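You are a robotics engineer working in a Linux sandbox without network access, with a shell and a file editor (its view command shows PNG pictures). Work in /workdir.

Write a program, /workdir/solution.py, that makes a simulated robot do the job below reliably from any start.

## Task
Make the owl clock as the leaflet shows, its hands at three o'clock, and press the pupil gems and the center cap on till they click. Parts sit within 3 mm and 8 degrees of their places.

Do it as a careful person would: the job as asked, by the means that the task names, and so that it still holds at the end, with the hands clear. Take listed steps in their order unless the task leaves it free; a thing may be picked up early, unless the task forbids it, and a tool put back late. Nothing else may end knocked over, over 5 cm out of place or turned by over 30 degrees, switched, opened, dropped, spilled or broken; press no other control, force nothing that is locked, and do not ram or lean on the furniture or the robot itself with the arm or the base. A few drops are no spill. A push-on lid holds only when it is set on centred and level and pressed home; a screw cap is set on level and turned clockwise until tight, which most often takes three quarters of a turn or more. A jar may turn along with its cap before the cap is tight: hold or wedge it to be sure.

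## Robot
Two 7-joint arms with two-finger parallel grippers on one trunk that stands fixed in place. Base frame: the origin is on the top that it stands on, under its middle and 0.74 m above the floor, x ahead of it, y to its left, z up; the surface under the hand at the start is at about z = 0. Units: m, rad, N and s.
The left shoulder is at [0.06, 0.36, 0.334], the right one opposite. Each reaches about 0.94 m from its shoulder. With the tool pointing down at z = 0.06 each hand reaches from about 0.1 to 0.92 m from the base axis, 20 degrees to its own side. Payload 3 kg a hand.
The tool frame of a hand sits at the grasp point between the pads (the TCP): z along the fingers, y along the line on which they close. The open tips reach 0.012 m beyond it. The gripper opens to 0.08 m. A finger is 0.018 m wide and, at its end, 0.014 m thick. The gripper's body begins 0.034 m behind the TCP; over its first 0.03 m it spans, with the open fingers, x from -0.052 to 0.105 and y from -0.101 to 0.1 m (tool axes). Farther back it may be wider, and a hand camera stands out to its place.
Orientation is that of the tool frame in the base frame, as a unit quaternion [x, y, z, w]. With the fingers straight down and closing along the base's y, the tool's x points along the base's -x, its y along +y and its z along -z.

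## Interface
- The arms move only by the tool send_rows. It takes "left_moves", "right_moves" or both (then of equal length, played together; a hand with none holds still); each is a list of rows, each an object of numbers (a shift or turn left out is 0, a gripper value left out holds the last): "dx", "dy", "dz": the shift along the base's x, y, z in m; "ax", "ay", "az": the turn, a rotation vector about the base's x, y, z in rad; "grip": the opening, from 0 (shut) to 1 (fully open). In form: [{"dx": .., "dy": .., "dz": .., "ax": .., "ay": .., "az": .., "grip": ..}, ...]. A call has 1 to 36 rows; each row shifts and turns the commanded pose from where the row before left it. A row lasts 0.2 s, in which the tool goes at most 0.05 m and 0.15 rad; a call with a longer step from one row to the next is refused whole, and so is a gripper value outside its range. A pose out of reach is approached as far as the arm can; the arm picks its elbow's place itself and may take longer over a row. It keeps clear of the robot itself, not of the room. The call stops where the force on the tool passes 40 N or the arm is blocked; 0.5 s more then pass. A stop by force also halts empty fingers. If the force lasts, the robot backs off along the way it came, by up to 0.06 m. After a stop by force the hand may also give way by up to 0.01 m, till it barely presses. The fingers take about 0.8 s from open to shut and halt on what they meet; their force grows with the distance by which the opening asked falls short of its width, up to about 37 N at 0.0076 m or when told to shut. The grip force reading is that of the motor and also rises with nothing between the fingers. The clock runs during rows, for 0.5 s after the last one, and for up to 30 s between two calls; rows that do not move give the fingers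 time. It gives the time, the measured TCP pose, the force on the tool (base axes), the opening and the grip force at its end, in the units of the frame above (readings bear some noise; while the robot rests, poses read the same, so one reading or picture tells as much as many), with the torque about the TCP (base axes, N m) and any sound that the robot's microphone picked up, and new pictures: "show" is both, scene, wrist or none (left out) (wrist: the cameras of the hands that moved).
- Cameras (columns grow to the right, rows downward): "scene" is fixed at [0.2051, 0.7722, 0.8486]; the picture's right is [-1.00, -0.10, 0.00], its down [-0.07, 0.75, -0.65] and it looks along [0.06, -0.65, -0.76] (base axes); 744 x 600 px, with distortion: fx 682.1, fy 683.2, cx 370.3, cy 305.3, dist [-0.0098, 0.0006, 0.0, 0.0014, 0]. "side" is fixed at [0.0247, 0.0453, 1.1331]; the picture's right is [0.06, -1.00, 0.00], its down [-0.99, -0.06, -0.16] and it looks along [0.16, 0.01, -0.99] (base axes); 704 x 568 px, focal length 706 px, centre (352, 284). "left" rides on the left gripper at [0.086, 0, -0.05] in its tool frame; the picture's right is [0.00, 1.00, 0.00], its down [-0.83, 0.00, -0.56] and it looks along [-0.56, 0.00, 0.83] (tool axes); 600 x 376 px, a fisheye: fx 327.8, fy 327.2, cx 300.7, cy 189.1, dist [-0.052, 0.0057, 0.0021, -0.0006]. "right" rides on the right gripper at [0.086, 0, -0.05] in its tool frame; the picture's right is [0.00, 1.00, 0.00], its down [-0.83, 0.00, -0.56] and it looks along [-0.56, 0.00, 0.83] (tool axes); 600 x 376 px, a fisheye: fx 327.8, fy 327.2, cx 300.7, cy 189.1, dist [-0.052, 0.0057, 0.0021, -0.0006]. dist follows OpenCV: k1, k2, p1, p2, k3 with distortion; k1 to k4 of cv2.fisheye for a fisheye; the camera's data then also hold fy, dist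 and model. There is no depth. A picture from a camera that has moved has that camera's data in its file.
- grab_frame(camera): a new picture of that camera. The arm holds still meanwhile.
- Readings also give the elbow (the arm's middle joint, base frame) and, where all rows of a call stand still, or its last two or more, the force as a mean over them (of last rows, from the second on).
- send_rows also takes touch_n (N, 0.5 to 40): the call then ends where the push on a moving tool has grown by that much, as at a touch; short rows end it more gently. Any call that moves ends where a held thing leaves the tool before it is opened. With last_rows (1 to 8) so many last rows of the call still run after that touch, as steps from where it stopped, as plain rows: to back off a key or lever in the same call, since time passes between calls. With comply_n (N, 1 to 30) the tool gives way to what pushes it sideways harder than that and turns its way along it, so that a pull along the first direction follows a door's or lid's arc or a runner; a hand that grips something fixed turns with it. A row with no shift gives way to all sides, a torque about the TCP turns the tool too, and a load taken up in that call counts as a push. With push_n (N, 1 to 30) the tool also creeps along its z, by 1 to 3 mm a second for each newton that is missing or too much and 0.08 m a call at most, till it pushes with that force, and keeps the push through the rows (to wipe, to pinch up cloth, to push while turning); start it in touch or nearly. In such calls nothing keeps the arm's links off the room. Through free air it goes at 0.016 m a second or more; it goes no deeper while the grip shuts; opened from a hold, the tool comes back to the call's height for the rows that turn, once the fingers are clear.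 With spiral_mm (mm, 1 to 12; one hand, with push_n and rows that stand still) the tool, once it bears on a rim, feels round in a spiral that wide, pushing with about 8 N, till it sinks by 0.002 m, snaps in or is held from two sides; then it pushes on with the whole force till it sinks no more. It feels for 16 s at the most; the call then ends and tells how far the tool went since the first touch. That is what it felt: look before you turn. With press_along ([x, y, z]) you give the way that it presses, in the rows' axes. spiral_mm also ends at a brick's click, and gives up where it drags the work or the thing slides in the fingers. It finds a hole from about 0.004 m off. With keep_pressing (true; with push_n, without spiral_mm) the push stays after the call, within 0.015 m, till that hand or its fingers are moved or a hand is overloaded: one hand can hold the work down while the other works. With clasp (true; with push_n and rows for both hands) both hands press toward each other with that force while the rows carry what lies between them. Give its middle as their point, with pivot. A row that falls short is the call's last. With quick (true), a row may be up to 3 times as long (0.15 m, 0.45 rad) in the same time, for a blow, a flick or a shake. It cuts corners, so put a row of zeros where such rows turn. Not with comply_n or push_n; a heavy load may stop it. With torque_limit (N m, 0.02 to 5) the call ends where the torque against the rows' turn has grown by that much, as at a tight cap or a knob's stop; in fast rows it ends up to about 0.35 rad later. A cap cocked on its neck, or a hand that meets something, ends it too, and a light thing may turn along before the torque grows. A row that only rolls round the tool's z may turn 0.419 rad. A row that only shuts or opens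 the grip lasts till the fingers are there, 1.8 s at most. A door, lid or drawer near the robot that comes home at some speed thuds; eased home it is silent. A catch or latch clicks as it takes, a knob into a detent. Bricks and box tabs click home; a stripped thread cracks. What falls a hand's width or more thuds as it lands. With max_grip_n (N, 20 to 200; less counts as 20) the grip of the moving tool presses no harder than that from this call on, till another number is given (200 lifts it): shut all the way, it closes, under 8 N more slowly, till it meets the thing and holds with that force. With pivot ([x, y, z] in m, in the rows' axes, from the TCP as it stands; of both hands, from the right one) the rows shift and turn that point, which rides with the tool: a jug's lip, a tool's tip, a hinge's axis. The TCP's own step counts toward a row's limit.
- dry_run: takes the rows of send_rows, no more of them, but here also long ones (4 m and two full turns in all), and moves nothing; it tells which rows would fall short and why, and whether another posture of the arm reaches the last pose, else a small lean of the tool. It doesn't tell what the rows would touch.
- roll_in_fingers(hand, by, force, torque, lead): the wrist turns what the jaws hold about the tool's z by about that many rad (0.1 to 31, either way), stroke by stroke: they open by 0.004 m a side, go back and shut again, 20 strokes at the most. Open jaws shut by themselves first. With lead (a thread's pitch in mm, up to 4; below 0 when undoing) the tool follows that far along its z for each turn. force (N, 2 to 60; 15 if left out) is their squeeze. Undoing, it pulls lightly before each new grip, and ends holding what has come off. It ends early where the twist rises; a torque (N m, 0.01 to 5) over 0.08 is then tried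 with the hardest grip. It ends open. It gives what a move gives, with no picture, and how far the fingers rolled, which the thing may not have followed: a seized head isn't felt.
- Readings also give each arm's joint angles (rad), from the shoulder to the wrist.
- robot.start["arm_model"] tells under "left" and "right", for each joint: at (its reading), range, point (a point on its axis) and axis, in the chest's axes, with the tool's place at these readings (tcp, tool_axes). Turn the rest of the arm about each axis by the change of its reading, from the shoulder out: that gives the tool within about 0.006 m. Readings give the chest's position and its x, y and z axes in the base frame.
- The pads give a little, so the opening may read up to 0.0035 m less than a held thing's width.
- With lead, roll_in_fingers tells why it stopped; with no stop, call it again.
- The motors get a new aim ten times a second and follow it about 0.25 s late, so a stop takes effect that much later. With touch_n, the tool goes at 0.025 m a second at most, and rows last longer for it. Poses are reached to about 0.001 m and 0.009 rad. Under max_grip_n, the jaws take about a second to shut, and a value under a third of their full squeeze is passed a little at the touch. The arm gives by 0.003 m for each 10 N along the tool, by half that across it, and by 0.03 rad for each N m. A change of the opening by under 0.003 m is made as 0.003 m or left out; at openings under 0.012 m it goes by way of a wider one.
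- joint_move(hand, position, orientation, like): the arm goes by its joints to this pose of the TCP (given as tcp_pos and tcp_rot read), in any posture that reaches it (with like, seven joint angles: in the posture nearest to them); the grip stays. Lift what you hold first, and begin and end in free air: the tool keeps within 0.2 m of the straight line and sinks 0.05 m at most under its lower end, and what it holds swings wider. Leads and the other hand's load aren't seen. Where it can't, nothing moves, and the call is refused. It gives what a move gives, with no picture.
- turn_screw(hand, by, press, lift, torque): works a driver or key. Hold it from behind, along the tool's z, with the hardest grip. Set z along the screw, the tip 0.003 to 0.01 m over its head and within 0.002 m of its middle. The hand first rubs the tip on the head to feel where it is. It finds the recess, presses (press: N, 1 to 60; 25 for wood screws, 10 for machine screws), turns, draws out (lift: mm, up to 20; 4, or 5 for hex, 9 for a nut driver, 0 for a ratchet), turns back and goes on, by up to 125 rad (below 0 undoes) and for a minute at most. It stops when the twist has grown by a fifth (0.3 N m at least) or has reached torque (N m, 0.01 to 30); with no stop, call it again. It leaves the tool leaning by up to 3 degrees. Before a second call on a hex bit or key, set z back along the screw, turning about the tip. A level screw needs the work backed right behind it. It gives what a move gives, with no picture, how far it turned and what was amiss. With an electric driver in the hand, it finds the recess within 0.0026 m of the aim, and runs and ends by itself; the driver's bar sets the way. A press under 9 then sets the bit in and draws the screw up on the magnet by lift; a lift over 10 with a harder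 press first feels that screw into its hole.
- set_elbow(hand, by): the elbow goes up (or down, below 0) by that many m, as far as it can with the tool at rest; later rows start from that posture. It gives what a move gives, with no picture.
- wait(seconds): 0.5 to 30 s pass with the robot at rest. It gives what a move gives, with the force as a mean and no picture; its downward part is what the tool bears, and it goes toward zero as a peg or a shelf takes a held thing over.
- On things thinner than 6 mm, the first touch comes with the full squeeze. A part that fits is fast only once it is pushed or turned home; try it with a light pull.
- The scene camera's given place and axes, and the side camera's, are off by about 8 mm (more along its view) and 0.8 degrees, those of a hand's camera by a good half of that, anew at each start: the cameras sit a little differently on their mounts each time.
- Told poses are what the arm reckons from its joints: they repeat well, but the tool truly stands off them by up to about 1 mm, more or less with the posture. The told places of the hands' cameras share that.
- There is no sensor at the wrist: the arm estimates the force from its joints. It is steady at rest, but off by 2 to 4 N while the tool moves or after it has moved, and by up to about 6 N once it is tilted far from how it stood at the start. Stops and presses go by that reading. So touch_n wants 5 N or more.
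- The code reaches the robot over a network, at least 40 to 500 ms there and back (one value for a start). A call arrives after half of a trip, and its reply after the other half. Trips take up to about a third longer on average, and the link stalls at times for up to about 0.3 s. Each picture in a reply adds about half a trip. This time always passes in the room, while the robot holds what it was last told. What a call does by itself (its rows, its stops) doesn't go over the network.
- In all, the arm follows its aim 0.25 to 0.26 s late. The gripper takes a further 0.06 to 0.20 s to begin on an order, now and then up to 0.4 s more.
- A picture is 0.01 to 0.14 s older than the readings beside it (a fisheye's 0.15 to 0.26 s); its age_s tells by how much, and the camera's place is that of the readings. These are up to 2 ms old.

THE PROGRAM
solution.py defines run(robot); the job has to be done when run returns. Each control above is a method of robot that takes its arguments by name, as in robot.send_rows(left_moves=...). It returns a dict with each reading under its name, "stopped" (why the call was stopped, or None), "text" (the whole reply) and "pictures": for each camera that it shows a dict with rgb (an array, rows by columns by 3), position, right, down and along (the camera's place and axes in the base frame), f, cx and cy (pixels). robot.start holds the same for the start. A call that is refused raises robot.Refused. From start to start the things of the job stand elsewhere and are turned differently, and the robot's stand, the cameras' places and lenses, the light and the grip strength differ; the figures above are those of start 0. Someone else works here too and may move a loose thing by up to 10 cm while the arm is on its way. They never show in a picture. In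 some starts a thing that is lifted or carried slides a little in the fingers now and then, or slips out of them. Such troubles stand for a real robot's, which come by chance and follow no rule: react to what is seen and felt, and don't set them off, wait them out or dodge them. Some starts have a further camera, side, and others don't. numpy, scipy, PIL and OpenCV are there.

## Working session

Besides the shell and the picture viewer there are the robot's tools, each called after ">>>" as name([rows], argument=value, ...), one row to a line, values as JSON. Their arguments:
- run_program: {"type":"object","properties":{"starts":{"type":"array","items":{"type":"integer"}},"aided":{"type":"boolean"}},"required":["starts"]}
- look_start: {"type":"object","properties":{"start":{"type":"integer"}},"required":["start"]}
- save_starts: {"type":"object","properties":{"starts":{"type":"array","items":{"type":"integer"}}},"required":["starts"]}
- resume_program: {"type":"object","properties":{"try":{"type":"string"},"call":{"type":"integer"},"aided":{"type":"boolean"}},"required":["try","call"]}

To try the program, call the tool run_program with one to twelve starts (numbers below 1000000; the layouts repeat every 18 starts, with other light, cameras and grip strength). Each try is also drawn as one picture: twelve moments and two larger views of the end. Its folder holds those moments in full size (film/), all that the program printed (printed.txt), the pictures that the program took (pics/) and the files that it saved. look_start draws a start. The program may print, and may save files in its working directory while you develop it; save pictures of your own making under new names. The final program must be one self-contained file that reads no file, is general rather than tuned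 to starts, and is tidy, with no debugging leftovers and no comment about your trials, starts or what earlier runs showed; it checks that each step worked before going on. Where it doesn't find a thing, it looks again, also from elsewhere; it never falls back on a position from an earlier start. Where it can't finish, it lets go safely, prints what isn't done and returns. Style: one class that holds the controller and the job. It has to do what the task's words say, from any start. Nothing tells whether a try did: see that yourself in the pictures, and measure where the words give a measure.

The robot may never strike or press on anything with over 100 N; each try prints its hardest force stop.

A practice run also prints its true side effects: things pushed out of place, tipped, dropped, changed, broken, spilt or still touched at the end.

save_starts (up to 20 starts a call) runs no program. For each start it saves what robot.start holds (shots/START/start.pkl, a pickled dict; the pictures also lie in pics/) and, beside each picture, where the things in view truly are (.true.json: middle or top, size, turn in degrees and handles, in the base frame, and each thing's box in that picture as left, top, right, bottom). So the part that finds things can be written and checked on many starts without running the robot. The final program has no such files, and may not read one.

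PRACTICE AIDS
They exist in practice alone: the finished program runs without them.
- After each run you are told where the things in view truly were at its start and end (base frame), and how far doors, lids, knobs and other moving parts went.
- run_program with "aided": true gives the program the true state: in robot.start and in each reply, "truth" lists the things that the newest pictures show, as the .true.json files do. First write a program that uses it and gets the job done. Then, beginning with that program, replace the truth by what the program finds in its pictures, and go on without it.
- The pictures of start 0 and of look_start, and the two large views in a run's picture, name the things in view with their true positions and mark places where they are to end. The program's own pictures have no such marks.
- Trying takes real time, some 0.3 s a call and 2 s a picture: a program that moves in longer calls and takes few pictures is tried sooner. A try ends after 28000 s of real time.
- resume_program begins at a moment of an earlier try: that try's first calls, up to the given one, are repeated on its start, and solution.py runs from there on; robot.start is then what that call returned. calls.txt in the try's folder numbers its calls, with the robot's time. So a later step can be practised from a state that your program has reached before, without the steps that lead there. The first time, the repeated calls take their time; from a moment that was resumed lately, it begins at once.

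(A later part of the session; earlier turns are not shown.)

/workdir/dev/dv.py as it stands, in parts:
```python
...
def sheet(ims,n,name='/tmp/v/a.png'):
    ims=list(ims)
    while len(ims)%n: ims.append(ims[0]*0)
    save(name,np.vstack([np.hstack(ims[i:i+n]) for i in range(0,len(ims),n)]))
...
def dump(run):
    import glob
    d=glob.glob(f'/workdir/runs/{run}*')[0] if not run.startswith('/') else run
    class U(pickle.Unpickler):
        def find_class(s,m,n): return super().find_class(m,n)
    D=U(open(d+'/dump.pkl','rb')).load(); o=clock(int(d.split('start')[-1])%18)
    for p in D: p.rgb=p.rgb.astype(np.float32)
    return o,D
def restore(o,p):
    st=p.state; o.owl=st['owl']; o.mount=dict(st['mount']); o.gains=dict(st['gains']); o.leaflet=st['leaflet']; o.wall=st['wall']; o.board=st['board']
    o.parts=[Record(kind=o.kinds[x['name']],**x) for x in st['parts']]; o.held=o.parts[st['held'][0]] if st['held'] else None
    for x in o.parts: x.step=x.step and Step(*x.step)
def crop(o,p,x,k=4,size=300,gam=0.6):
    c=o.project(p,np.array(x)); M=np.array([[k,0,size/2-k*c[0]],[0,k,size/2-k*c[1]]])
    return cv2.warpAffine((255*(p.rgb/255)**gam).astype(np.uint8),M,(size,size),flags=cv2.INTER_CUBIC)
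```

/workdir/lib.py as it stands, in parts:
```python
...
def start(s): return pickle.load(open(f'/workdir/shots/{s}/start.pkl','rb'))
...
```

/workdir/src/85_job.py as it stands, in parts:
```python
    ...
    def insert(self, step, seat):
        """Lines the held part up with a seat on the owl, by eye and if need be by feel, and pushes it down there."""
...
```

```bash
cd /workdir && sed -n 606,730p runs/015_start27/log.txt | sed -e 's/  */ /g' | cut -c1-190; cat dev/log.py | head -120
```

```text
 906 #731 fit seated blue [166] s0.93 n57 [0.2 0.3 6.3] [-0. -0.4 -2.9]
 906 #731 SEATED minute hand[288.8 81.9 43.9] h-1 l0 -> False
 910 #734 fit seated owl [167] s1.00 n418 [-0.2 0. 0.1] [-0. 0. -0.]
 910 #734 fit seated red [167] s0.83 n19 [-0.2 0. -0.5] [-0. -0.1 1. ]
 910 #734 SEATED hour hand[288.6 81.9 34.9] h-91 l0 -> True
 910 #734 fit seated owl [167] s1.00 n417 [0. 0. 0.1] [-0. 0. 0.]
 910 #734 fit seated blue [167] s0.56 n50 [ 0.2 -0. -0.7] [-0.1 0.4 1.1]
 910 #734 SEATED minute hand[288.6 81.9 43.9] h-1 l0 -> False
 914 #737 fit seated owl [168] s0.99 n349 [ 0.1 -0.4 0.1] [-0. -0.1 0. ]
 914 #737 fit seated red [168] s0.93 n39 [ 0. 0. -1.3] [ 0.1 -0. -0.4]
 914 #737 SEATED hour hand[288.8 81.5 34.9] h-91 l0 -> True
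 914 #737 fit seated owl [168] s0.99 n349 [ 0. -0. 0.1] [-0. -0.1 0. ]
 914 #737 fit seated blue [168] s0.88 n58 [0.2 0.3 6.6] [-0. -0.4 -3.1]
 914 #737 SEATED minute hand[288.8 81.5 43.9] h-1 l0 -> False
 919 #740 fit seated owl [169] s1.00 n416 [-0.1 0.1 0. ] [-0. -0. -0.]
 919 #740 fit seated red [169] s0.86 n19 [-0.1 0. -0.4] [ 0. -0.1 0.3]
 919 #740 SEATED hour hand[288.7 81.6 34.8] h-91 l0 -> True
 919 #740 fit seated owl [169] s1.00 n419 [-0. 0. 0.] [-0. 0. 0.]
 919 #740 fit seated blue [169] s0.49 n44 [ 0.2 0. -0.4] [-0.2 0.3 1.6]
 919 #740 SEATED minute hand[288.7 81.6 43.8] h-1 l0 -> False
 919 #740 SET_TIME -> None
 922 #743 fit seated owl [170] s0.99 n307 [-0.4 -0.2 -0.2] [-0.1 -0. 0. ]
 922 #743 fit seated purple [170] s0.72 n109 [-0. 0.1 0. ] [-0.6 0.1 -0.2]
 922 #743 SEATED wing[303.7 156.5 33.4] h-3 l0 -> True
 922 #743 fit seated owl [170] s0.99 n303 [-0. 0. -0.1] [-0.1 -0. -0. ]
 922 #743 fit seated pink [170] s0.64 n67 [-0.3 0.2 1.5] [-2.6 0.2 1.2]
 922 #743 SEATED foot[214.4 52.9 33.5] h-1 l0 -> True
 922 #743 fit seated owl [170] s0.99 n303 [-0. -0. -0.1] [-0.1 -0. 0. ]
 922 #743 fit seated pink [170] s0.70 n88 [-0.1 -0. 0.5] [-0.7 0.8 0.5]
 922 #743 SEATED foot[215.7 112.9 33.4] h-1 l0 -> True
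 922 #743 fit seated owl [170] s0.98 n301 [ 0. -0. -0.1] [-0.1 -0. 0. ]
 922 #743 fit seated orange [170] s0.82 n49 [-0.1 -0. 0.3] [ 0.2 -0.4 -0.4]
 922 #743 SEATED beak[360.7 79.9 33.5] h-1 l0 -> True
 922 #743 fit seated owl [170] s0.98 n303 [ 0. -0. -0.1] [-0.1 -0. -0. ]
 922 #743 fit seated yellow [170] s1.00 n30 [0.2 0.2 0.5] [-0. 0. 0.]
 922 #743 SEATED yellow eye[398. 113.2 33.4] h-1 l0 -> True
 922 #743 fit seated owl [170] s0.99 n304 [-0. 0. -0.1] [-0.1 -0. 0. ]
 922 #743 fit seated teal [170] s1.00 n31 [0.1 0.1 0.2] [-0. -0. -0.]
 922 #743 SEATED teal eye[396.6 45.2 33.5] h-1 l0 -> True
 922 #743 fit seated owl [170] s0.99 n303 [-0. -0. -0.1] [-0.1 -0. 0. ]
 922 #743 fit seated red [170] s1.00 n18 [ 0. -0. -0.4] [ 0. -0. -0.2]
 922 #743 SEATED hour hand[288.2 81.4 34.7] h-91 l0 -> True
 922 #743 fit seated owl [170] s0.99 n303 [ 0. 0. -0.1] [-0.1 -0. -0. ]
 922 #743 fit seated blue [170] s0.54 n31 [ 0. 0. -0.1] [-0.2 0.1 0.8]
 922 #743 SEATED minute hand[288.2 81.4 43.7] h-1 l0 -> False
 922 #743 fit seated owl [170] s0.98 n302 [-0. 0. -0.1] [-0.1 -0. -0. ]
 922 #743 fit seated gold [170] s0.41 n18 [0.1 0. 0.1] [-0. 0. -0.]
 922 #743 SEATED cap[288.2 81.4 52.7] h-1 l0 -> True
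 922 #743 fit seated owl [170] s0.99 n303 [ 0. -0. -0.2] [-0.1 -0. 0. ]
 922 #743 fit seated dark [170] s0.97 n33 [ 0. -0. 0.1] [0. 0. 0.]
 922 #743 SEATED gem[396.6 45.2 42.5] h-1 l0 -> True
 922 #743 fit seated owl [170] s0.99 n306 [-0. 0. -0.1] [-0.1 -0. -0. ]
 922 #743 fit seated dark [170] s1.00 n11 [0.1 0.1 0. ] [-0. 0. -0.]
 922 #743 SEATED gem[398. 113.2 42.5] h-1 l0 -> False
 922 #743 fit seated owl [170] s0.98 n302 [ 0. 0. -0.1] [-0.1 -0. -0. ]
 922 #743 fit seated purple [170] s0.91 n105 [ 0.1 -0. 0. ] [ 0.8 -0.1 -0. ]
 922 #743 SEATED wing[300.6 5.7 33.5] h1 l0 -> True
 927 #746 fit seated owl [171] s0.98 n351 [0.3 0.4 0.1] [-0. -0. 0.]
 927 #746 fit seated blue [171] s0.76 n60 [ 0.1 -0.3 5.3] [0. 0.1 3.1]
 927 #746 SEATED minute hand[288.6 81.8 43.9] h-1 l0 -> False
 927 #746 fit seated owl [171] s0.99 n354 [0. 0. 0.1] [-0. -0. -0.]
 927 #746 fit seated dark [171] s1.00 n53 [-0.1 0. 0.4] [0. 0. 0.]
 927 #746 SEATED gem[398.3 113.6 42.7] h-1 l0 -> True
 933 #749 fit seated owl [172] s0.99 n341 [ 0.5 -0.2 -0.1] [-0.1 -0. -0. ]
 933 #749 fit seated blue [172] s0.66 n41 [-0. 0.3 6.4] [-0.1 0. -6. ]
 933 #749 SEATED minute hand[289. 81.6 43.7] h-1 l0 -> False
 945 #755 fit seated owl [173] s0.98 n349 [-0.4 0.2 -0.4] [-0. -0.1 0.1]
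 945 #755 fit seated blue [173] s0.89 n54 [-0.1 0.3 6.6] [ 0. -0. -6.]
 945 #755 SEATED minute hand[288.6 81.8 43.4] h-1 l0 -> False
 945 #755 UNFINISHED -> ..
import pickle,sys,copy,traceback,time
np.set_printoptions(precision=1,suppress=True,linewidth=200)
NM={'wing':'owl wing','foot':'owl foot','beak':'owl beak','yellow eye':'yellow eye disc','teal eye':'teal eye disc','gem':'pupil gem','hour hand':'hour hand','minute hand':'minute hand','cap':'center cap'}
class Spy:
    def __init__(s,r,d): s.r=r; s.d=d; s.start=r.start; s.Refused=r.Refused; s.n=0
    def __getattr__(s,name):
        def call(**k):
            s.n+=1
            try: r=getattr(s.r,name)(**k)
            except s.r.Refused as e: s.d.log('REFUSED',name,str(e)[:60],'\n   from',s.d.joints(k['hand']).round(2).tolist() if 'hand' in k else '','to',np.round(k.get('like',0),2).tolist(),k.get('hand')); raise
            if r.get('truth'): s.d.truth=r['truth']
            if 'fall' in r.get('text','') and 'short' in r['text']: s.d.log('SHORT',r['text'][-200:].replace('\n',' / '))
            if r.get('stopped') or r.get('heard'): s.d.log('REPLY',name,(r.get('stopped') or '')[:90],r.get('heard') or '')
            return r
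        return call
class Dev(OwlClock):
    def __init__(s,robot):
        s.f=open('log.txt','w'); s.dump=[]; s.truth=None; s.depth=0
        super().__init__(Spy(robot,s))
    def log(s,*a): print('%4.0f #%d'%(s.state['time_s'],s.robot.n)+' '*s.depth,*a,file=s.f,flush=True)
    def snap(s,hand):
        p=super().snap(hand); p.n=len(s.dump)
        q=copy.copy(p); q.rgb=np.round(p.rgb).astype(np.uint8); q.by=sys._getframe(1).f_code.co_name; q.truth=s.truth
        q.state=dict(owl=s.owl,mount=copy.deepcopy(s.mount),gains=dict(s.gains),leaflet=s.leaflet,wall=s.wall,board=s.board,held=[i for i,x in enumerate(s.parts) if x is s.held],parts=[{k:(tuple(v) if isinstance(v,Step) else v) for k,v in vars(x).items() if k!='kind'} for x in s.parts])
        s.dump.append(q); return p
    def fit(s,model,pose,pictures,slack,*a,**k):
        f=super().fit(model,pose,pictures,slack,*a,**k); who=sys._getframe(1).f_code.co_name; up=sys._getframe(2).f_code.co_name
        if who!='best':
            e=s.offset(pose,f.pose)
            if up in('pick','follow_hold'): e=np.r_[e[:3]@pictures[-1].tool[:3,:3],e[3:]@pictures[-1].tool[:3,:3]]
            s.log('fit',up,'owl' if model is s.body else model[0][0],[p.n for p in pictures],'s%.2f n%d'%(f.support,f.points),e[:3]*1e3,np.degrees(e[3:]))
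        return f
    def send(s,hand,rows,goal=None,**k):
        ok=super().send(hand,rows,goal,**k)
        if not ok and goal is not None and not s.state['stopped']:
            s.log('FELL',hand,s.joints(hand).round(3).tolist(),s.joints(s.other(hand)).round(3).tolist(),'room %.0f'%(1e3*s.clearance(hand,s.joints(hand)[None])[0]),s.state['text'][:260].replace('\n',' / '))
        if k or not ok or 'grip' in rows[0]:
            e=s.offset(goal,s.tool(hand)) if goal is not None else np.zeros(6)
            s.log('send',hand[0],ok,' '.join('%s=%s'%(a[:5],b) for a,b in k.items() if a!='press_along') or 'grip'*('grip' in rows[0]),'z%.1f'%(s.tool(hand)[2,3]*1e3),e[:3]*1e3,np.degrees(e[3:]),'F%s'%np.array(s.state[hand+'_ft_force']),'w%.1f'%(s.opening(hand)*1e3))
        return ok
def show(v):
    if isinstance(v,Record):
        if hasattr(v,'above'): return 'way(%s %s tot%.1f g%.1f w%.0f at%s z%s yaw%.0f)'%(v.hand,getattr(v,'final',''),v.total,getattr(v,'cost',0),getattr(v,'width',0)*1e3,(v.pose[:3,3]*1e3).round(),np.round(v.pose[:3,2],2).tolist(),np.degrees(OwlClock.heading(v.pose@np.diag([-1,1,-1,1]))))
        if hasattr(v,'name'): return '%s%s h%.0f l%.0f%s'%(v.name,v.pose[:3,3]*1e3,np.degrees(OwlClock.heading(v.pose)),np.degrees(OwlClock.lean(v.pose)),'' if v.flat else ' TILTED')
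        if hasattr(v,'rgb'): return 'pic%d'%v.n
        if hasattr(v,'support'): return 'fit s%.2f %s'%(v.support,getattr(v,'flat',''))
    return str(v[0]) if isinstance(v,tuple) else str(v)[:40] if not isinstance(v,(np.ndarray,list)) else '..'
def wrap(name):
    base=getattr(OwlClock,name)
    def f(s,*a,**k):
        s.depth+=1; r=base(s,*a,**k); s.depth-=1
        if not(name in('reach','look') and r or name=='follow_hold' and not r): s.log(name.upper(),*[show(x) for x in a[:1] if name!='recognise'],'->',show(r))
        if name=='calibrate': s.log('mount',s.mount[a[0]]*1e3)
        if name=='survey': s.log([show(p) for p in s.parts],s.leaflet)
        return r
    setattr(Dev,name,f)
for n in 'reach look find_owl calibrate survey search forget inspect plan pick lay put_on insert seated do_step recognise follow_hold drag press make_room guide set_time unfinished'.split():
    if hasattr(OwlClock,n): wrap(n)
def run(robot):
    d=Dev(robot)
    try: d.build()
    except Exception: traceback.print_exc(); d.log(traceback.format_exc())
    finally: pickle.dump(d.dump,open('dump.pkl','wb'))
```

```bash
cd /workdir && cat dev/dv.py; grep -n "40 N\|passed\|blocked" runs/015_start24/log.txt | cut -c1-250 | head
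```

```text
# dev helpers on top of the production core
import sys,os; sys.path[:0]=['/workdir','/tmp']
os.system('cd /workdir; cat src/[0-8]*.py > /tmp/core.py')
from lib import *
from core import *
import core
np.set_printoptions(precision=2,suppress=True,linewidth=170)
class R: pass
def clock(s=1):
    r=R(); r.start=start(s); return OwlClock(r)
def load(run):
    S,T=pickle.load(open(f'/workdir/runs/{run}/shots.pkl','rb')); o=clock()
    P=[]
    for s in S:
        p=o.picture(s['cam'],s['hand'],s['tool'],s['opening']); p.tag=s['tag']; p.truth=s['truth']; P.append(p)
    return o,P,T
def overlay(o,p,model,pose,k=3,crop=None,reach=2,blind=None,gam=0.8):
    b=o.blind(p) if blind is None else blind
    pts,n,e=o.edges(p,model,pose,reach,b); uv=o.project(p,pts)
    im=(255*(p.rgb/255)**gam).astype(np.uint8)
    if crop: 
        c=o.project(p,pose[:3,3]); M=np.array([[k,0,crop/2-k*c[0]],[0,k,crop/2-k*c[1]]]); size=(crop,crop)
    else: M=np.array([[k,0,0],[0,k,0]],float); size=(int(600*k),int(376*k))
    im=cv2.warpAffine(im,M,size,flags=cv2.INTER_CUBIC); bb=cv2.warpAffine(b,M,size)
    im[(cv2.dilate(bb,np.ones((3,3)))-bb)>0]=(0,120,255)
    for u,nn,ee in zip(uv,n,e):
        ok=abs(ee-u@nn)<1; x=M@[*u,1]
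        if 0<=x[0]<size[0]-1 and 0<=x[1]<size[1]-1: im[int(x[1]):int(x[1])+2,int(x[0]):int(x[0])+2]=(0,255,0) if ok else (255,255,255)
    return im
def sheet(ims,n,name='/tmp/v/a.png'):
    ims=list(ims)
    while len(ims)%n: ims.append(ims[0]*0)
    save(name,np.vstack([np.hstack(ims[i:i+n]) for i in range(0,len(ims),n)]))
RUNS=['005_start1','007_start8','007_start6','007_start17','007_start10','007_start5']
def dump(run):
    import glob
    d=glob.glob(f'/workdir/runs/{run}*')[0] if not run.startswith('/') else run
    class U(pickle.Unpickler):
        def find_class(s,m,n): return super().find_class(m,n)
    D=U(open(d+'/dump.pkl','rb')).load(); o=clock(int(d.split('start')[-1])%18)
    for p in D: p.rgb=p.rgb.astype(np.float32)
    return o,D
def restore(o,p):
    st=p.state; o.owl=st['owl']; o.mount=dict(st['mount']); o.gains=dict(st['gains']); o.leaflet=st['leaflet']; o.wall=st['wall']; o.board=st['board']
    o.parts=[Record(kind=o.kinds[x['name']],**x) for x in st['parts']]; o.held=o.parts[st['held'][0]] if st['held'] else None
    for x in o.parts: x.step=x.step and Step(*x.step)
def crop(o,p,x,k=4,size=300,gam=0.6):
    c=o.project(p,np.array(x)); M=np.array([[k,0,size/2-k*c[0]],[0,k,size/2-k*c[1]]])
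    return cv2.warpAffine((255*(p.rgb/255)**gam).astype(np.uint8),M,(size,size),flags=cv2.INTER_CUBIC)
53: 117 #79   REPLY send_rows stopped in row 1 (right hand): the force on the tool passed its limit at 40 N (the reading 
```

```bash
cd /workdir && grep -n "" runs/015_start27/log.txt | sed -e 's/  */ /g' | awk -F'[: ]' '{t=$2; if(t=="")t=$3; if (t>=605 && t<=760) print}' | cut -c1-175 | cut -d: -f2- | head -90; echo; sed -n 36,62p runs/015_start24/log.txt | sed -e 's/  */ /g' | cut -c1-190
```

```text
 612 #493 RECOGNISE -> fit s0.84 True
 612 #493 INSPECT minute hand[ 88.8 -106.7 -0. ] h130 l0 -> True
 612 #493 PLAN minute hand[ 88.8 -106.7 -0. ] h130 l0 -> way(left True tot1.2 g0.6 w17 at[ 88. -103. 14.] z[-0.0, -0.0, -1.0] yaw108)
 618 #496 send l True grip z114.9 [ 0.1 -0. -0.1] [-0. 0.1 -0.1] F[-1. -0.9 0.1] w27.0
 621 #499 fit pick blue [117] s0.72 n96 [ 0.1 0. -0. ] [0. 0. 0.2]
 623 #500 send l True touch=12 z38.5 [-0.2 0.1 -0.8] [-0. 0.2 0.1] F[-0.1 -1.4 2.1] w27.0
 624 #502 fit pick blue [117, 118] s0.70 n197 [-0. 0. -0.] [0. 0.1 0.2]
 626 #503 send l True touch=12 z14.4 [-0.4 0.3 0.1] [0. 0.2 0.1] F[-1.4 0.1 1.5] w27.0
 627 #505 fit pick blue [117, 118, 119] s0.64 n270 [-0.1 0. 0.1] [-0. 0. 0.2]
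 627 #505 fit pick blue [119] s0.52 n73 [-0.1 0.1 0. ] [-0. 0.1 0.3]
 628 #506 send l True grip z14.5 [-0.3 0.3 0.2] [0. 0.2 0.1] F[-1.3 0.1 1.5] w16.0
 629 #508 fit pick blue [120] s0.44 n39 [-0.2 0.2 0. ] [-0. 0.2 0.2]
 629 #508 fit pick blue [120] s0.42 n36 [-0.2 -0. 0.2] [0.1 0.3 0.1]
 632 #510 PICK minute hand[ 88.7 -106.7 -0.1] h130 l0 -> True
 632 #511 REPLY joint_move stopped (left hand): the held thing left the tool; the commanded pose is now the measured 
 634 #511 REACH way(left tot0.3 g0.0 w0 at[291. 79. 58.] z[0.0, -0.0, -1.0] yaw-23) -> False
 634 #511 PUT_ON minute hand -> False
 635 #512 send l True grip z114.3 [ 0. 0. -0.1] [ 0.1 0. -0.1] F[-1. -0.3 0.4] w27.0
 637 #513 LAY minute hand -> None
 652 #520 RECOGNISE -> fit s0.76 False
 652 #520 fit keep_track owl [122] s0.70 n162 [ 1.5 0. -0.2] [ 0. -0.1 -0.1]
 652 #520 INSPECT minute hand[139.7 -69.4 2.4] h-180 l22 TILTED -> True
 652 #520 PLAN minute hand[139.7 -69.4 2.4] h-180 l22 TILTED -> way(left False tot3.0 g2.7 w17 at[140. -72. 17.] z[-0.1, 0.14, -0.99] yaw154)
 655 #522 send l True grip z114.8 [-0.4 0.2 -0.2] [ 0.1 -0. -0.1] F[ 1.6 -0.7 1.3] w27.0
 657 #525 fit pick blue [123] s0.54 n75 [-1.6 -0.6 3.3] [-0.5 0.7 -0.2]
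 659 #526 send l True touch=12 z39.0 [-0.1 -0. 0. ] [0.3 0.1 0.1] F[-0.2 0.4 0.3] w27.0
 660 #528 fit pick blue [123, 124] s0.45 n129 [-1.5 0.3 4.2] [ 0.3 0.5 -0.4]
 662 #529 send l True touch=12 z15.6 [ 0.1 -0.7 2.4] [-0.3 0.2 -0.1] F[-1.4 1.7 6.8] w26.8
 663 #531 fit pick blue [123, 124, 125] s0.38 n160 [-0.8 0.6 3.3] [ 1.6 1.5 -0.2]
 663 #531 fit pick blue [125] s0.27 n39 [ 1.1 0.3 -0.2] [-5.5 2.1 2. ]
 664 #532 send l True grip z15.2 [-0.2 -1.8 2. ] [-0.2 0.2 -0.2] F[-4.2 -0.6 7.4] w16.4
 666 #534 fit pick blue [126] s0.32 n32 [ 0. -2.5 -0. ] [ 9.7 -4.2 -3.9]
 666 #534 fit pick blue [126] s0.34 n33 [-0.1 0. 0. ] [ 0.1 -0.3 -0.1]
 668 #536 PICK minute hand[135.1 -66.5 -0.8] h-180 l22 TILTED -> True
 674 #539 fit follow_hold blue [127] s0.41 n38 [ 5.2 0.4 -3.5] [0.5 0.2 0.4]
 677 #541 send l True touch=12 z34.8 [ 0.7 -0.1 0.1] [-0.1 0.1 0.1] F[0.3 1. 0. ] w16.4
 677 #542 REPLY send_rows stopped in row 5 (left hand): the force on the tool changed by as much as was asked; the c 
 679 #542 send l False touch=6 z26.4 [-0.3 -0.1 3.7] [-0.1 0.1 0.1] F[ 0.9 -1. 1.8] w16.4
 680 #543 send l True grip z26.4 [0. 0. 0.] [0. 0. 0.] F[ 0.7 -0.9 1.6] w27.2
 681 #544 LAY minute hand -> None
 689 #551 RECOGNISE -> fit s0.76 False
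 689 #551 fit keep_track owl [129] s0.91 n158 [-0.6 0.4 0.2] [ 0. -0.1 0.1]
 689 #551 INSPECT minute hand[383.6 -66.4 8.8] h-3 l9 TILTED -> True
 689 #551 PLAN minute hand[383.6 -66.4 8.8] h-3 l9 TILTED -> way(left False tot1.3 g1.2 w17 at[383. -66. 25.] z[-0.13, 0.07, -0.99] yaw-26)
 693 #553 send l True grip z114.8 [ 0.2 -0.2 -0.2] [-0.1 0.3 0.1] F[-0.1 0.6 -1.1] w27.2
 695 #556 fit pick blue [130] s0.84 n115 [-0. -0. 0.2] [0.3 1.2 0.8]
 697 #557 send l True touch=12 z50.3 [ 0.2 -0.1 0.4] [ 0.1 0.1 -0.2] F[ 0.4 -0.1 1.1] w27.2
 698 #559 fit pick blue [130, 131] s0.78 n224 [ 0.1 0. -0. ] [-0.5 2.2 1.2]
 700 #560 send l True touch=12 z25.0 [-0.1 -0.2 -0.1] [-0.2 0.1 -0.1] F[-0.8 -0.6 1.5] w27.2
 701 #562 fit pick blue [130, 131, 132] s0.79 n340 [ 0.4 0.1 -0.1] [-1. 6. 2.6]
 701 #562 fit pick blue [132] s0.74 n116 [-0. 0.2 0.2] [-0.8 1.7 1.3]
 703 #563 send l True grip z25.0 [-0.2 -0.1 -0.1] [-0.2 0.1 -0.1] F[-0.9 -0.7 1.4] w16.0
 704 #565 fit pick blue [133] s0.86 n75 [0.2 0.6 0.2] [-1.7 6.2 4.8]
 704 #565 fit pick blue [133] s0.85 n75 [ 0. -0. 0.] [-0. 0.3 0. ]
 706 #567 PICK minute hand[383.2 -66.1 9. ] h-6 l3 TILTED -> True
 708 #570 fit follow_hold blue [134] s0.84 n72 [ 0.1 -0. -0.1] [-0.1 0.4 -0. ]
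 712 #572 send l True touch=12 z36.6 [ 0. -0.1 0.2] [-0.1 0.1 -0.2] F[ 0.2 1.9 -0.7] w16.0
 712 #573 REPLY send_rows stopped in row 5 (left hand): the force on the tool changed by as much as was asked; the c 
 714 #573 send l False touch=6 z25.2 [0.1 0.1 0.8] [-0.1 0.1 -0.2] F[0.3 0.9 1.6] w16.0
 715 #574 send l True grip z25.2 [0. 0. 0.] [0. 0. 0.] F[0.2 1. 1.6] w26.8
 716 #575 LAY minute hand -> None
 724 #582 RECOGNISE -> fit s0.71 True
 724 #582 fit keep_track owl [136] s0.88 n133 [ 0. -0.1 0.2] [-0. -0.1 -0. ]
 724 #582 INSPECT minute hand[387.5 -72. 8.9] h-3 l0 -> True
 724 #582 PLAN minute hand[387.5 -72. 8.9] h-3 l0 -> way(left True tot0.6 g0.5 w17 at[388. -72. 24.] z[0.0, -0.0, -1.0] yaw19)
 729 #584 send l True grip z115.0 [ 0.1 0.1 -0. ] [ 0.1 -0.1 -0. ] F[-0.8 0.4 2.4] w26.8
 731 #587 fit pick blue [137] s0.78 n100 [-0.2 0. 0.1] [-0. 0. -8.5]
 733 #588 send l True touch=12 z48.8 [-0.2 0. 0.2] [ 0.3 0.2 -0.3] F[-0.4 1.4 -0.2] w26.8
 734 #590 fit pick blue [137, 138] s0.69 n185 [-0. -0. 0.1] [ 0. 0. -9.8]
 736 #591 send l True touch=12 z23.4 [ 0.2 0. -0.3] [-0.3 -0.2 -0.1] F[-1.7 3. 1.2] w26.8
 737 #593 fit pick blue [137, 138, 139] s0.67 n272 [0. 0.1 0. ] [ 0. -0.1 -9.6]
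 737 #593 fit pick blue [139] s0.66 n89 [-0. 0.1 -0. ] [0. 0.1 1. ]
 738 #594 send l True grip z23.5 [ 0.2 0.1 -0.2] [-0.3 -0.2 -0.1] F[-1.8 3.1 1.2] w16.0
 739 #596 fit pick blue [140] s0.78 n60 [ 0.1 0.5 -0. ] [-0. -0.1 -2.8]
 739 #596 fit pick blue [140] s0.77 n59 [ 0.1 0. -0.1] [ 0. -0. -0.]
 742 #598 PICK minute hand[387.7 -71.9 8.9] h6 l0 -> True
 746 #602 fit follow_hold blue [141] s0.60 n52 [ 1.3 -0. -1.5] [-0.1 -7.1 -0.7]
 746 #602 FOLLOW_HOLD pic141 -> True
 746 #602 fit insert owl [141] s0.91 n349 [-0.9 -0.2 0. ] [-0. -0.1 0.1]
 749 #605 fit follow_hold blue [142] s0.66 n56 [-1.3 0.1 1.2] [ 0.2 1.5 -0.5]
 749 #605 fit insert owl [141, 142] s0.94 n685 [-0.1 0.1 0.2] [-0.1 -0.1 0. ]
 750 #606 send l True touch=12 z81.9 [ 0. 0.3 -0.1] [-0.1 -0.1 0.2] F[ 1.3 -0.3 1.1] w16.0
 751 #607 send l True touch=12 z76.9 [ 0. 0.2 -0.1] [-0.1 -0.1 0.2] F[ 0.6 -0.1 1.2] w16.0
 751 #608 REPLY send_rows stopped in row 8 (left hand): the force on the tool changed by as much as was asked; the c 
 753 #608 send l False touch=10 z58.9 [-0.2 -0.4 3.6] [-0.1 -0.1 0.2] F[ 0.5 1.5 -0.8] w16.0
 757 #609 send l False push_=12 z57.6 [0. 0. 0.] [0. 0. 0.] F[-4.2 2. 9.6] w16.0
 757 #609 INSERT minute hand -> True
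 759 #610 send l True grip z57.8 [0. 0.1 0.2] [0. 0. 0.1] F[-1.2 -0.6 0.3] w27.2
 760 #611 PUT_ON minute hand -> True

 97 #58 send r True touch=12 z47.9 [-0.6 0.5 0. ] [ 0. 0. -0.] F[1.2 0. 2.5] w43.0
 98 #60 fit pick purple [15, 16] s0.93 n300 [-0. 0. 0.1] [-0. -0. -0.]
 100 #61 send r True touch=12 z23.2 [-0. -0. 0.2] [0. 0.1 0. ] F[-0.1 0.6 2.7] w43.0
 101 #63 fit pick purple [15, 16, 17] s0.92 n439 [-0. 0. 0.4] [-0. -0.1 -0. ]
 101 #63 fit pick purple [17] s0.89 n138 [0.3 0.1 0. ] [-0.1 0.1 -0. ]
 103 #64 send r True grip z22.4 [ 0.1 0.1 -0.6] [0. 0.1 0. ] F[-0.4 0.7 3.2] w32.5
 104 #66 fit pick purple [18] s0.89 n112 [-0.2 -0.3 -0. ] [-0.1 -0.1 -0.4]
 104 #66 fit pick purple [18] s0.88 n111 [ 0.1 0. -0.3] [-0. 0. -0.]
 106 #68 PICK wing[336.1 292.8 8.2] h90 l0 -> True
 111 #72 fit follow_hold purple [19] s0.98 n123 [ 0.4 0.4 -0.1] [-0.1 0.1 0.2]
 111 #72 fit insert owl [19] s0.88 n544 [ 0.6 0.3 -0.1] [-0.1 0. 0.1]
 113 #75 fit follow_hold purple [20] s0.98 n123 [ 0.3 0.4 -0.3] [-0.1 0.2 0.3]
 113 #75 fit insert owl [19, 20] s0.86 n1023 [-0. 0.1 -0.1] [-0.1 0. 0. ]
 114 #76 send r True touch=12 z63.6 [ 0.3 -0.1 0.3] [-0. -0.1 -0.1] F[ 0.3 -0.4 0.9] w32.6
 115 #77 send r True touch=12 z57.7 [-0.7 0.3 -0.6] [ 0.1 -0.1 -0.1] F[ 0.8 -1. 1.3] w32.6
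 117 #78 send r True touch=10 z47.1 [ 0.2 -0.1 1. ] [ 0.1 -0.1 -0.1] F[0.3 1.4 1.8] w32.5
 117 #78 INSERT wing -> True
 117 #79 REPLY send_rows stopped in row 1 (right hand): the force on the tool passed its limit at 40 N (the reading 
 118 #79 send r False grip z46.6 [ 0.1 -0.5 0.5] [-0. -0.1 -0.1] F[-0.3 -0.2 0.9] w43.5
 119 #80 PUT_ON wing -> True
 120 #82 fit seated owl [21] s0.89 n520 [ 0.2 -1. -0.2] [-0.1 0. -0.1]
 120 #82 fit seated purple [21] s0.94 n150 [ 0. -0.3 -0.5] [-0.4 -0.1 -0.1]
 120 #82 SEATED wing[302.9 54.3 32.9] h-2 l0 -> True
 120 #82 DO_STEP wing -> True
 120 #82 SET_TIME -> None
 129 #89 RECOGNISE -> fit s1.00 True
 129 #89 INSPECT wing[ 416.8 -347. 8.3] h64 l0 -> True
```

```bash
cd /workdir && ls runs/015_start24 | head -20; grep -n "^ *7[7-9]\b\|^ *80\b" runs/015_start24/calls.txt | cut -c1-400; grep -n "40 N" runs/014_start24/log.txt | cut -c1-200; grep -l "40 N" runs/*/log.txt; grep -B3 -A2 "40 N" runs/014_start24/log.txt | sed -e 's/  */ /g'| cut -c1-200
```

```text
calls.txt
dump.pkl
film
film.png
log.txt
pics
printed.txt
solution.py
77:77 115.3 s send_rows
78:78 116.7 s send_rows
79:79 117.6 s send_rows
80:80 118.6 s send_rows
292: 554 #426   REPLY send_rows stopped in row 3 (left hand): the force on the tool passed its limit at 40 N (the readings 
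runs/011_start1/log.txt
runs/014_start22/log.txt
runs/014_start24/log.txt
runs/015_start24/log.txt
 551 #423 send l True grip z115.7 [-0.4 0.1 0.7] [-0. -0.1 0.2] F[0.3 0.3 0. ] w0.0
 552 #425 REPLY send_rows stopped in row 7 (left hand): the force on the tool changed by as much as was asked; the c 
 554 #425 send l False touch=6 z35.3 [-0. -0.2 5.8] [0. 0. 0.2] F[-1. 0.1 1.1] w0.0
 554 #426 REPLY send_rows stopped in row 3 (left hand): the force on the tool passed its limit at 40 N (the readings 
 556 #426 send l False push_=8 z35.4 [0. 0. 0.] [0. 0. 0.] F[-0.6 1.5 0.4] w0.0
 557 #427 DRAG gem[359.5 98.8 9.1] h98 l0 -> True
```

```bash
cd /workdir; cat dev/ed.py; cat lib.py | head -40
```

```text
def sub(f,a,b):
    f='/workdir/src/'+f; s=open(f).read(); assert s.count(a)==1,(f,a,s.count(a)); open(f,'w').write(s.replace(a,b))
def func(f,name,new):
    """replace a whole method"""
    import re
    f='/workdir/src/'+f; s=open(f).read()
    m=re.search(r'(?ms)^    (@staticmethod\n    )?def %s\(.*?(?=^\n    (def |@|# ---)|\Z)'%name,s); assert m,name
    open(f,'w').write(s[:m.start()]+new.strip('\n')+'\n'+s[m.end():])
import numpy as np, cv2, json, pickle
def project(cam,P):
    P=np.asarray(P,float)
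    d=P-np.asarray(cam['position'])
    x=d@np.asarray(cam['right']);y=d@np.asarray(cam['down']);z=d@np.asarray(cam['along'])
    k=cam.get('dist')
    if cam.get('model')=='fisheye':
        r=np.hypot(x,y)+1e-12; t=np.arctan2(r,z); t2=t*t
        td=t*(1+t2*(k[0]+t2*(k[1]+t2*(k[2]+t2*k[3]))))
        a=x/r*td;b=y/r*td
    else:
        a=x/z;b=y/z
        if k is not None:
            r2=a*a+b*b; g=1+k[0]*r2+k[1]*r2*r2+k[4]*r2**3
            a,b=a*g+2*k[2]*a*b+k[3]*(r2+2*a*a), b*g+k[2]*(r2+2*b*b)+2*k[3]*a*b
    return np.stack([cam['f']*a+cam['cx'],cam.get('fy',cam['f'])*b+cam['cy']],-1)
def warp(cam,o,u,v,w,h,interp=cv2.INTER_CUBIC):
    i,j=np.meshgrid(np.arange(w),np.arange(h))
    P=np.asarray(o)+i[...,None]*np.asarray(u)+j[...,None]*np.asarray(v)
    m=project(cam,P).astype(np.float32)
    return cv2.remap(cam['rgb'],m[...,0],m[...,1],interp)
def start(s): return pickle.load(open(f'/workdir/shots/{s}/start.pkl','rb'))
def truth(s):
    th={}
    for c in ['scene','side','left','right']:
        try: t=json.load(open(f'/workdir/shots/{s}/pics/000_{c}.true.json'))
        except: continue
        for x in t['things']: th[(x['name'],tuple(x['centre']))]=x
    return list(th.values())
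def save(n,im): cv2.imwrite(n,np.ascontiguousarray(im[...,::-1]) if im.ndim==3 else im)
from scipy.spatial.transform import Rotation as Rot
def corrected(cam,x):
    M=np.array([cam['right'],cam['down'],cam['along']],float).T
    u,_,vt=np.linalg.svd(M);M=u@vt
    c=dict(cam); c['position']=np.asarray(cam['position'])+M@x[:3]
    M=M@Rot.from_rotvec(x[3:6]).as_matrix()
    c['right'],c['down'],c['along']=M.T
    return c
def rz(a): return Rot.from_rotvec([0,0,a]).as_matrix()
```

```bash
cd /workdir && cp solution.py /tmp/solution_dev.py && cat > solution.py <<'EOF'
def run(robot):
    print(robot.start["text"][:900])
EOF
cat runs/015_start24/printed.txt | head
```

```text
The owl clock is made.
```

>>> resume_program(try="015_start24", call=79)

```text
start 24: the program ran to its end; ended at 118 s after 0 calls; force stops 1, the hardest at 40 N; side effects: oc body is still touched; picture: runs/016_start24/film.png
truly, at the start (base frame, m): owl clock body middle [0.325, -0.02, 0.036], turned -90.0 degrees; owl wing middle [0.337, 0.29, 0.014], turned 0.0 degrees; yellow eye disc middle [0.435, -0.222, 0.014], turned -13.0 degrees; owl foot middle [0.247, 0.315, 0.012], turned -162.0 degrees; owl wing middle [0.416, -0.35, 0.014], turned -26.0 degrees; teal eye disc middle [0.405, 0.186, 0.014], turned 83.0 degrees; owl foot middle [0.174, 0.247, 0.014], turned 30.0 degrees; owl beak middle [0.319, -0.171, 0.014], turned -70.0 degrees; hour hand middle [0.127, -0.138, 0.005], turned -124.0 degrees; minute hand middle [0.08, -0.247, 0.005], turned 117.0 degrees; pupil gem middle [0.305, 0.099, 0.016], turned -19.0 degrees; pupil gem middle [0.274, 0.159, 0.016], turned 126.0 degrees; center cap middle [0.336, -0.233, 0.016], turned -49.0 degrees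; owl clock leaflet middle [0.595, -0.02, 0.133], turned -90.0 degrees
truly, at the end (base frame, m): owl clock body middle [0.325, -0.021, 0.035], turned -90.0 degrees; owl wing middle [0.301, 0.054, 0.038], turned -92.0 degrees; yellow eye disc middle [0.435, -0.222, 0.014], turned -13.0 degrees; owl foot middle [0.247, 0.315, 0.012], turned -162.0 degrees; owl wing middle [0.416, -0.35, 0.014], turned -26.0 degrees; teal eye disc middle [0.405, 0.186, 0.014], turned 82.0 degrees; owl foot middle [0.174, 0.247, 0.014], turned 30.0 degrees; owl beak middle [0.319, -0.171, 0.014], turned -70.0 degrees; hour hand middle [0.127, -0.138, 0.005], turned -124.0 degrees; minute hand middle [0.08, -0.247, 0.005], turned 117.0 degrees; pupil gem middle [0.305, 0.099, 0.016], turned -19.0 degrees; pupil gem middle [0.274, 0.159, 0.016], turned 126.0 degrees; center cap middle [0.336, -0.233, 0.016], turned -49.0 degrees; beige project board middle [0.325, -0.02, 0.005], turned -90.0 degrees; owl clock leaflet middle [0.595, -0.02, 0.133], turned -90.0 degrees
time_s: 117.6
left_tcp_pos: [0.1907, 0.6967, 0.3499]
left_tcp_rot: [0.183, 0.983, 0.001, 0.002]
left_ft_force: [-0.6, -0.7, -0.2]
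left_mean force: [-0.58, -0.71, -0.18]
left_wrist_torque: [0.1, -0.14, -0.14]
left_opening: 0.0801
left_grasp_force: 0.0
left_joint angles: [-1.236, -0.602, 0.031, 2.601, 0.023, 1.14, -1.588]
left_elbow: [0.026, 0.2541, 0.6409]
right_tcp_pos: [0.3113, 0.0532, 0.0465]
right_tcp_rot: [1.0, -0.023, 0.002, 0.0]
right_ft_force: [-0.3, -0.2, 0.9]
right_mean force: [-0.33, 0.52, 3.89]
right_wrist_torque: [0.06, -0.02, 0.02]
right_opening: 0.0435
right_grasp_force: 0.1
right_joint angles: [0.894, 0.401, 0.108, 2.429, -0.145, 0.314, -1.963]
right_elbow: [0.1781, -0.1988, 0.5929]
right joints allow a turn about the tool's z of: [4.887, -2.269]
chest position: [-0.0001, 0.0001, 0.334]
chest axes: [[1.0, 0.0, 0.0], [0.0, 1.0, 0.0], [0.0, 0.0, 1.0]]
stops so far: 1, the ha
```

```bash
cd /workdir
cat > /tmp/t1.py <<'EOF'
import sys; sys.path.insert(0,'/workdir/dev')
from dv import *
o,D=dump('015_start27')
for n in (116,122,129,136,150):
    p=D[n]
    print(n,p.by,[t for t in p.truth if 'minute' in t['name']])
ims=[]
for n,x in ((121,(.136,-.067,.005)),(122,(.136,-.067,.005)),(128,(.385,-.068,.013)),(129,(.385,-.068,.013)),(135,(.387,-.072,.013)),(136,(.387,-.072,.013))):
    restore(o,D[n]); ims.append(crop(o,D[n],x,3,330))
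sheet(ims,3)
EOF
mkdir -p /tmp/v; rm -f /tmp/v/a.png; python3 /tmp/t1.py
```

```text
116 look [{'name': 'minute hand', 'centre': [0.077, -0.094, 0.005], 'size': [0.018, 0.053, 0.009], 'yaw': 40.0, 'tilt': 0, 'foot_top_z': [0.0, 0.009]}]
122 look [{'name': 'minute hand', 'centre': [0.123, -0.071, 0.005], 'size': [0.018, 0.053, 0.009], 'yaw': -93.0, 'tilt': 180, 'foot_top_z': [0.0, 0.009]}]
129 look [{'name': 'minute hand', 'centre': [0.4, -0.067, 0.014], 'size': [0.018, 0.053, 0.009], 'yaw': 87.0, 'tilt': 180, 'foot_top_z': [0.009, 0.018]}]
136 look [{'name': 'minute hand', 'centre': [0.405, -0.072, 0.014], 'size': [0.018, 0.053, 0.009], 'yaw': 92.0, 'tilt': 180, 'foot_top_z': [0.009, 0.018]}]
150 look [{'name': 'minute hand', 'centre': [0.307, 0.081, 0.049], 'size': [0.018, 0.053, 0.009], 'yaw': 89.0, 'tilt': 180, 'foot_top_z': [0.044, 0.053]}]
```

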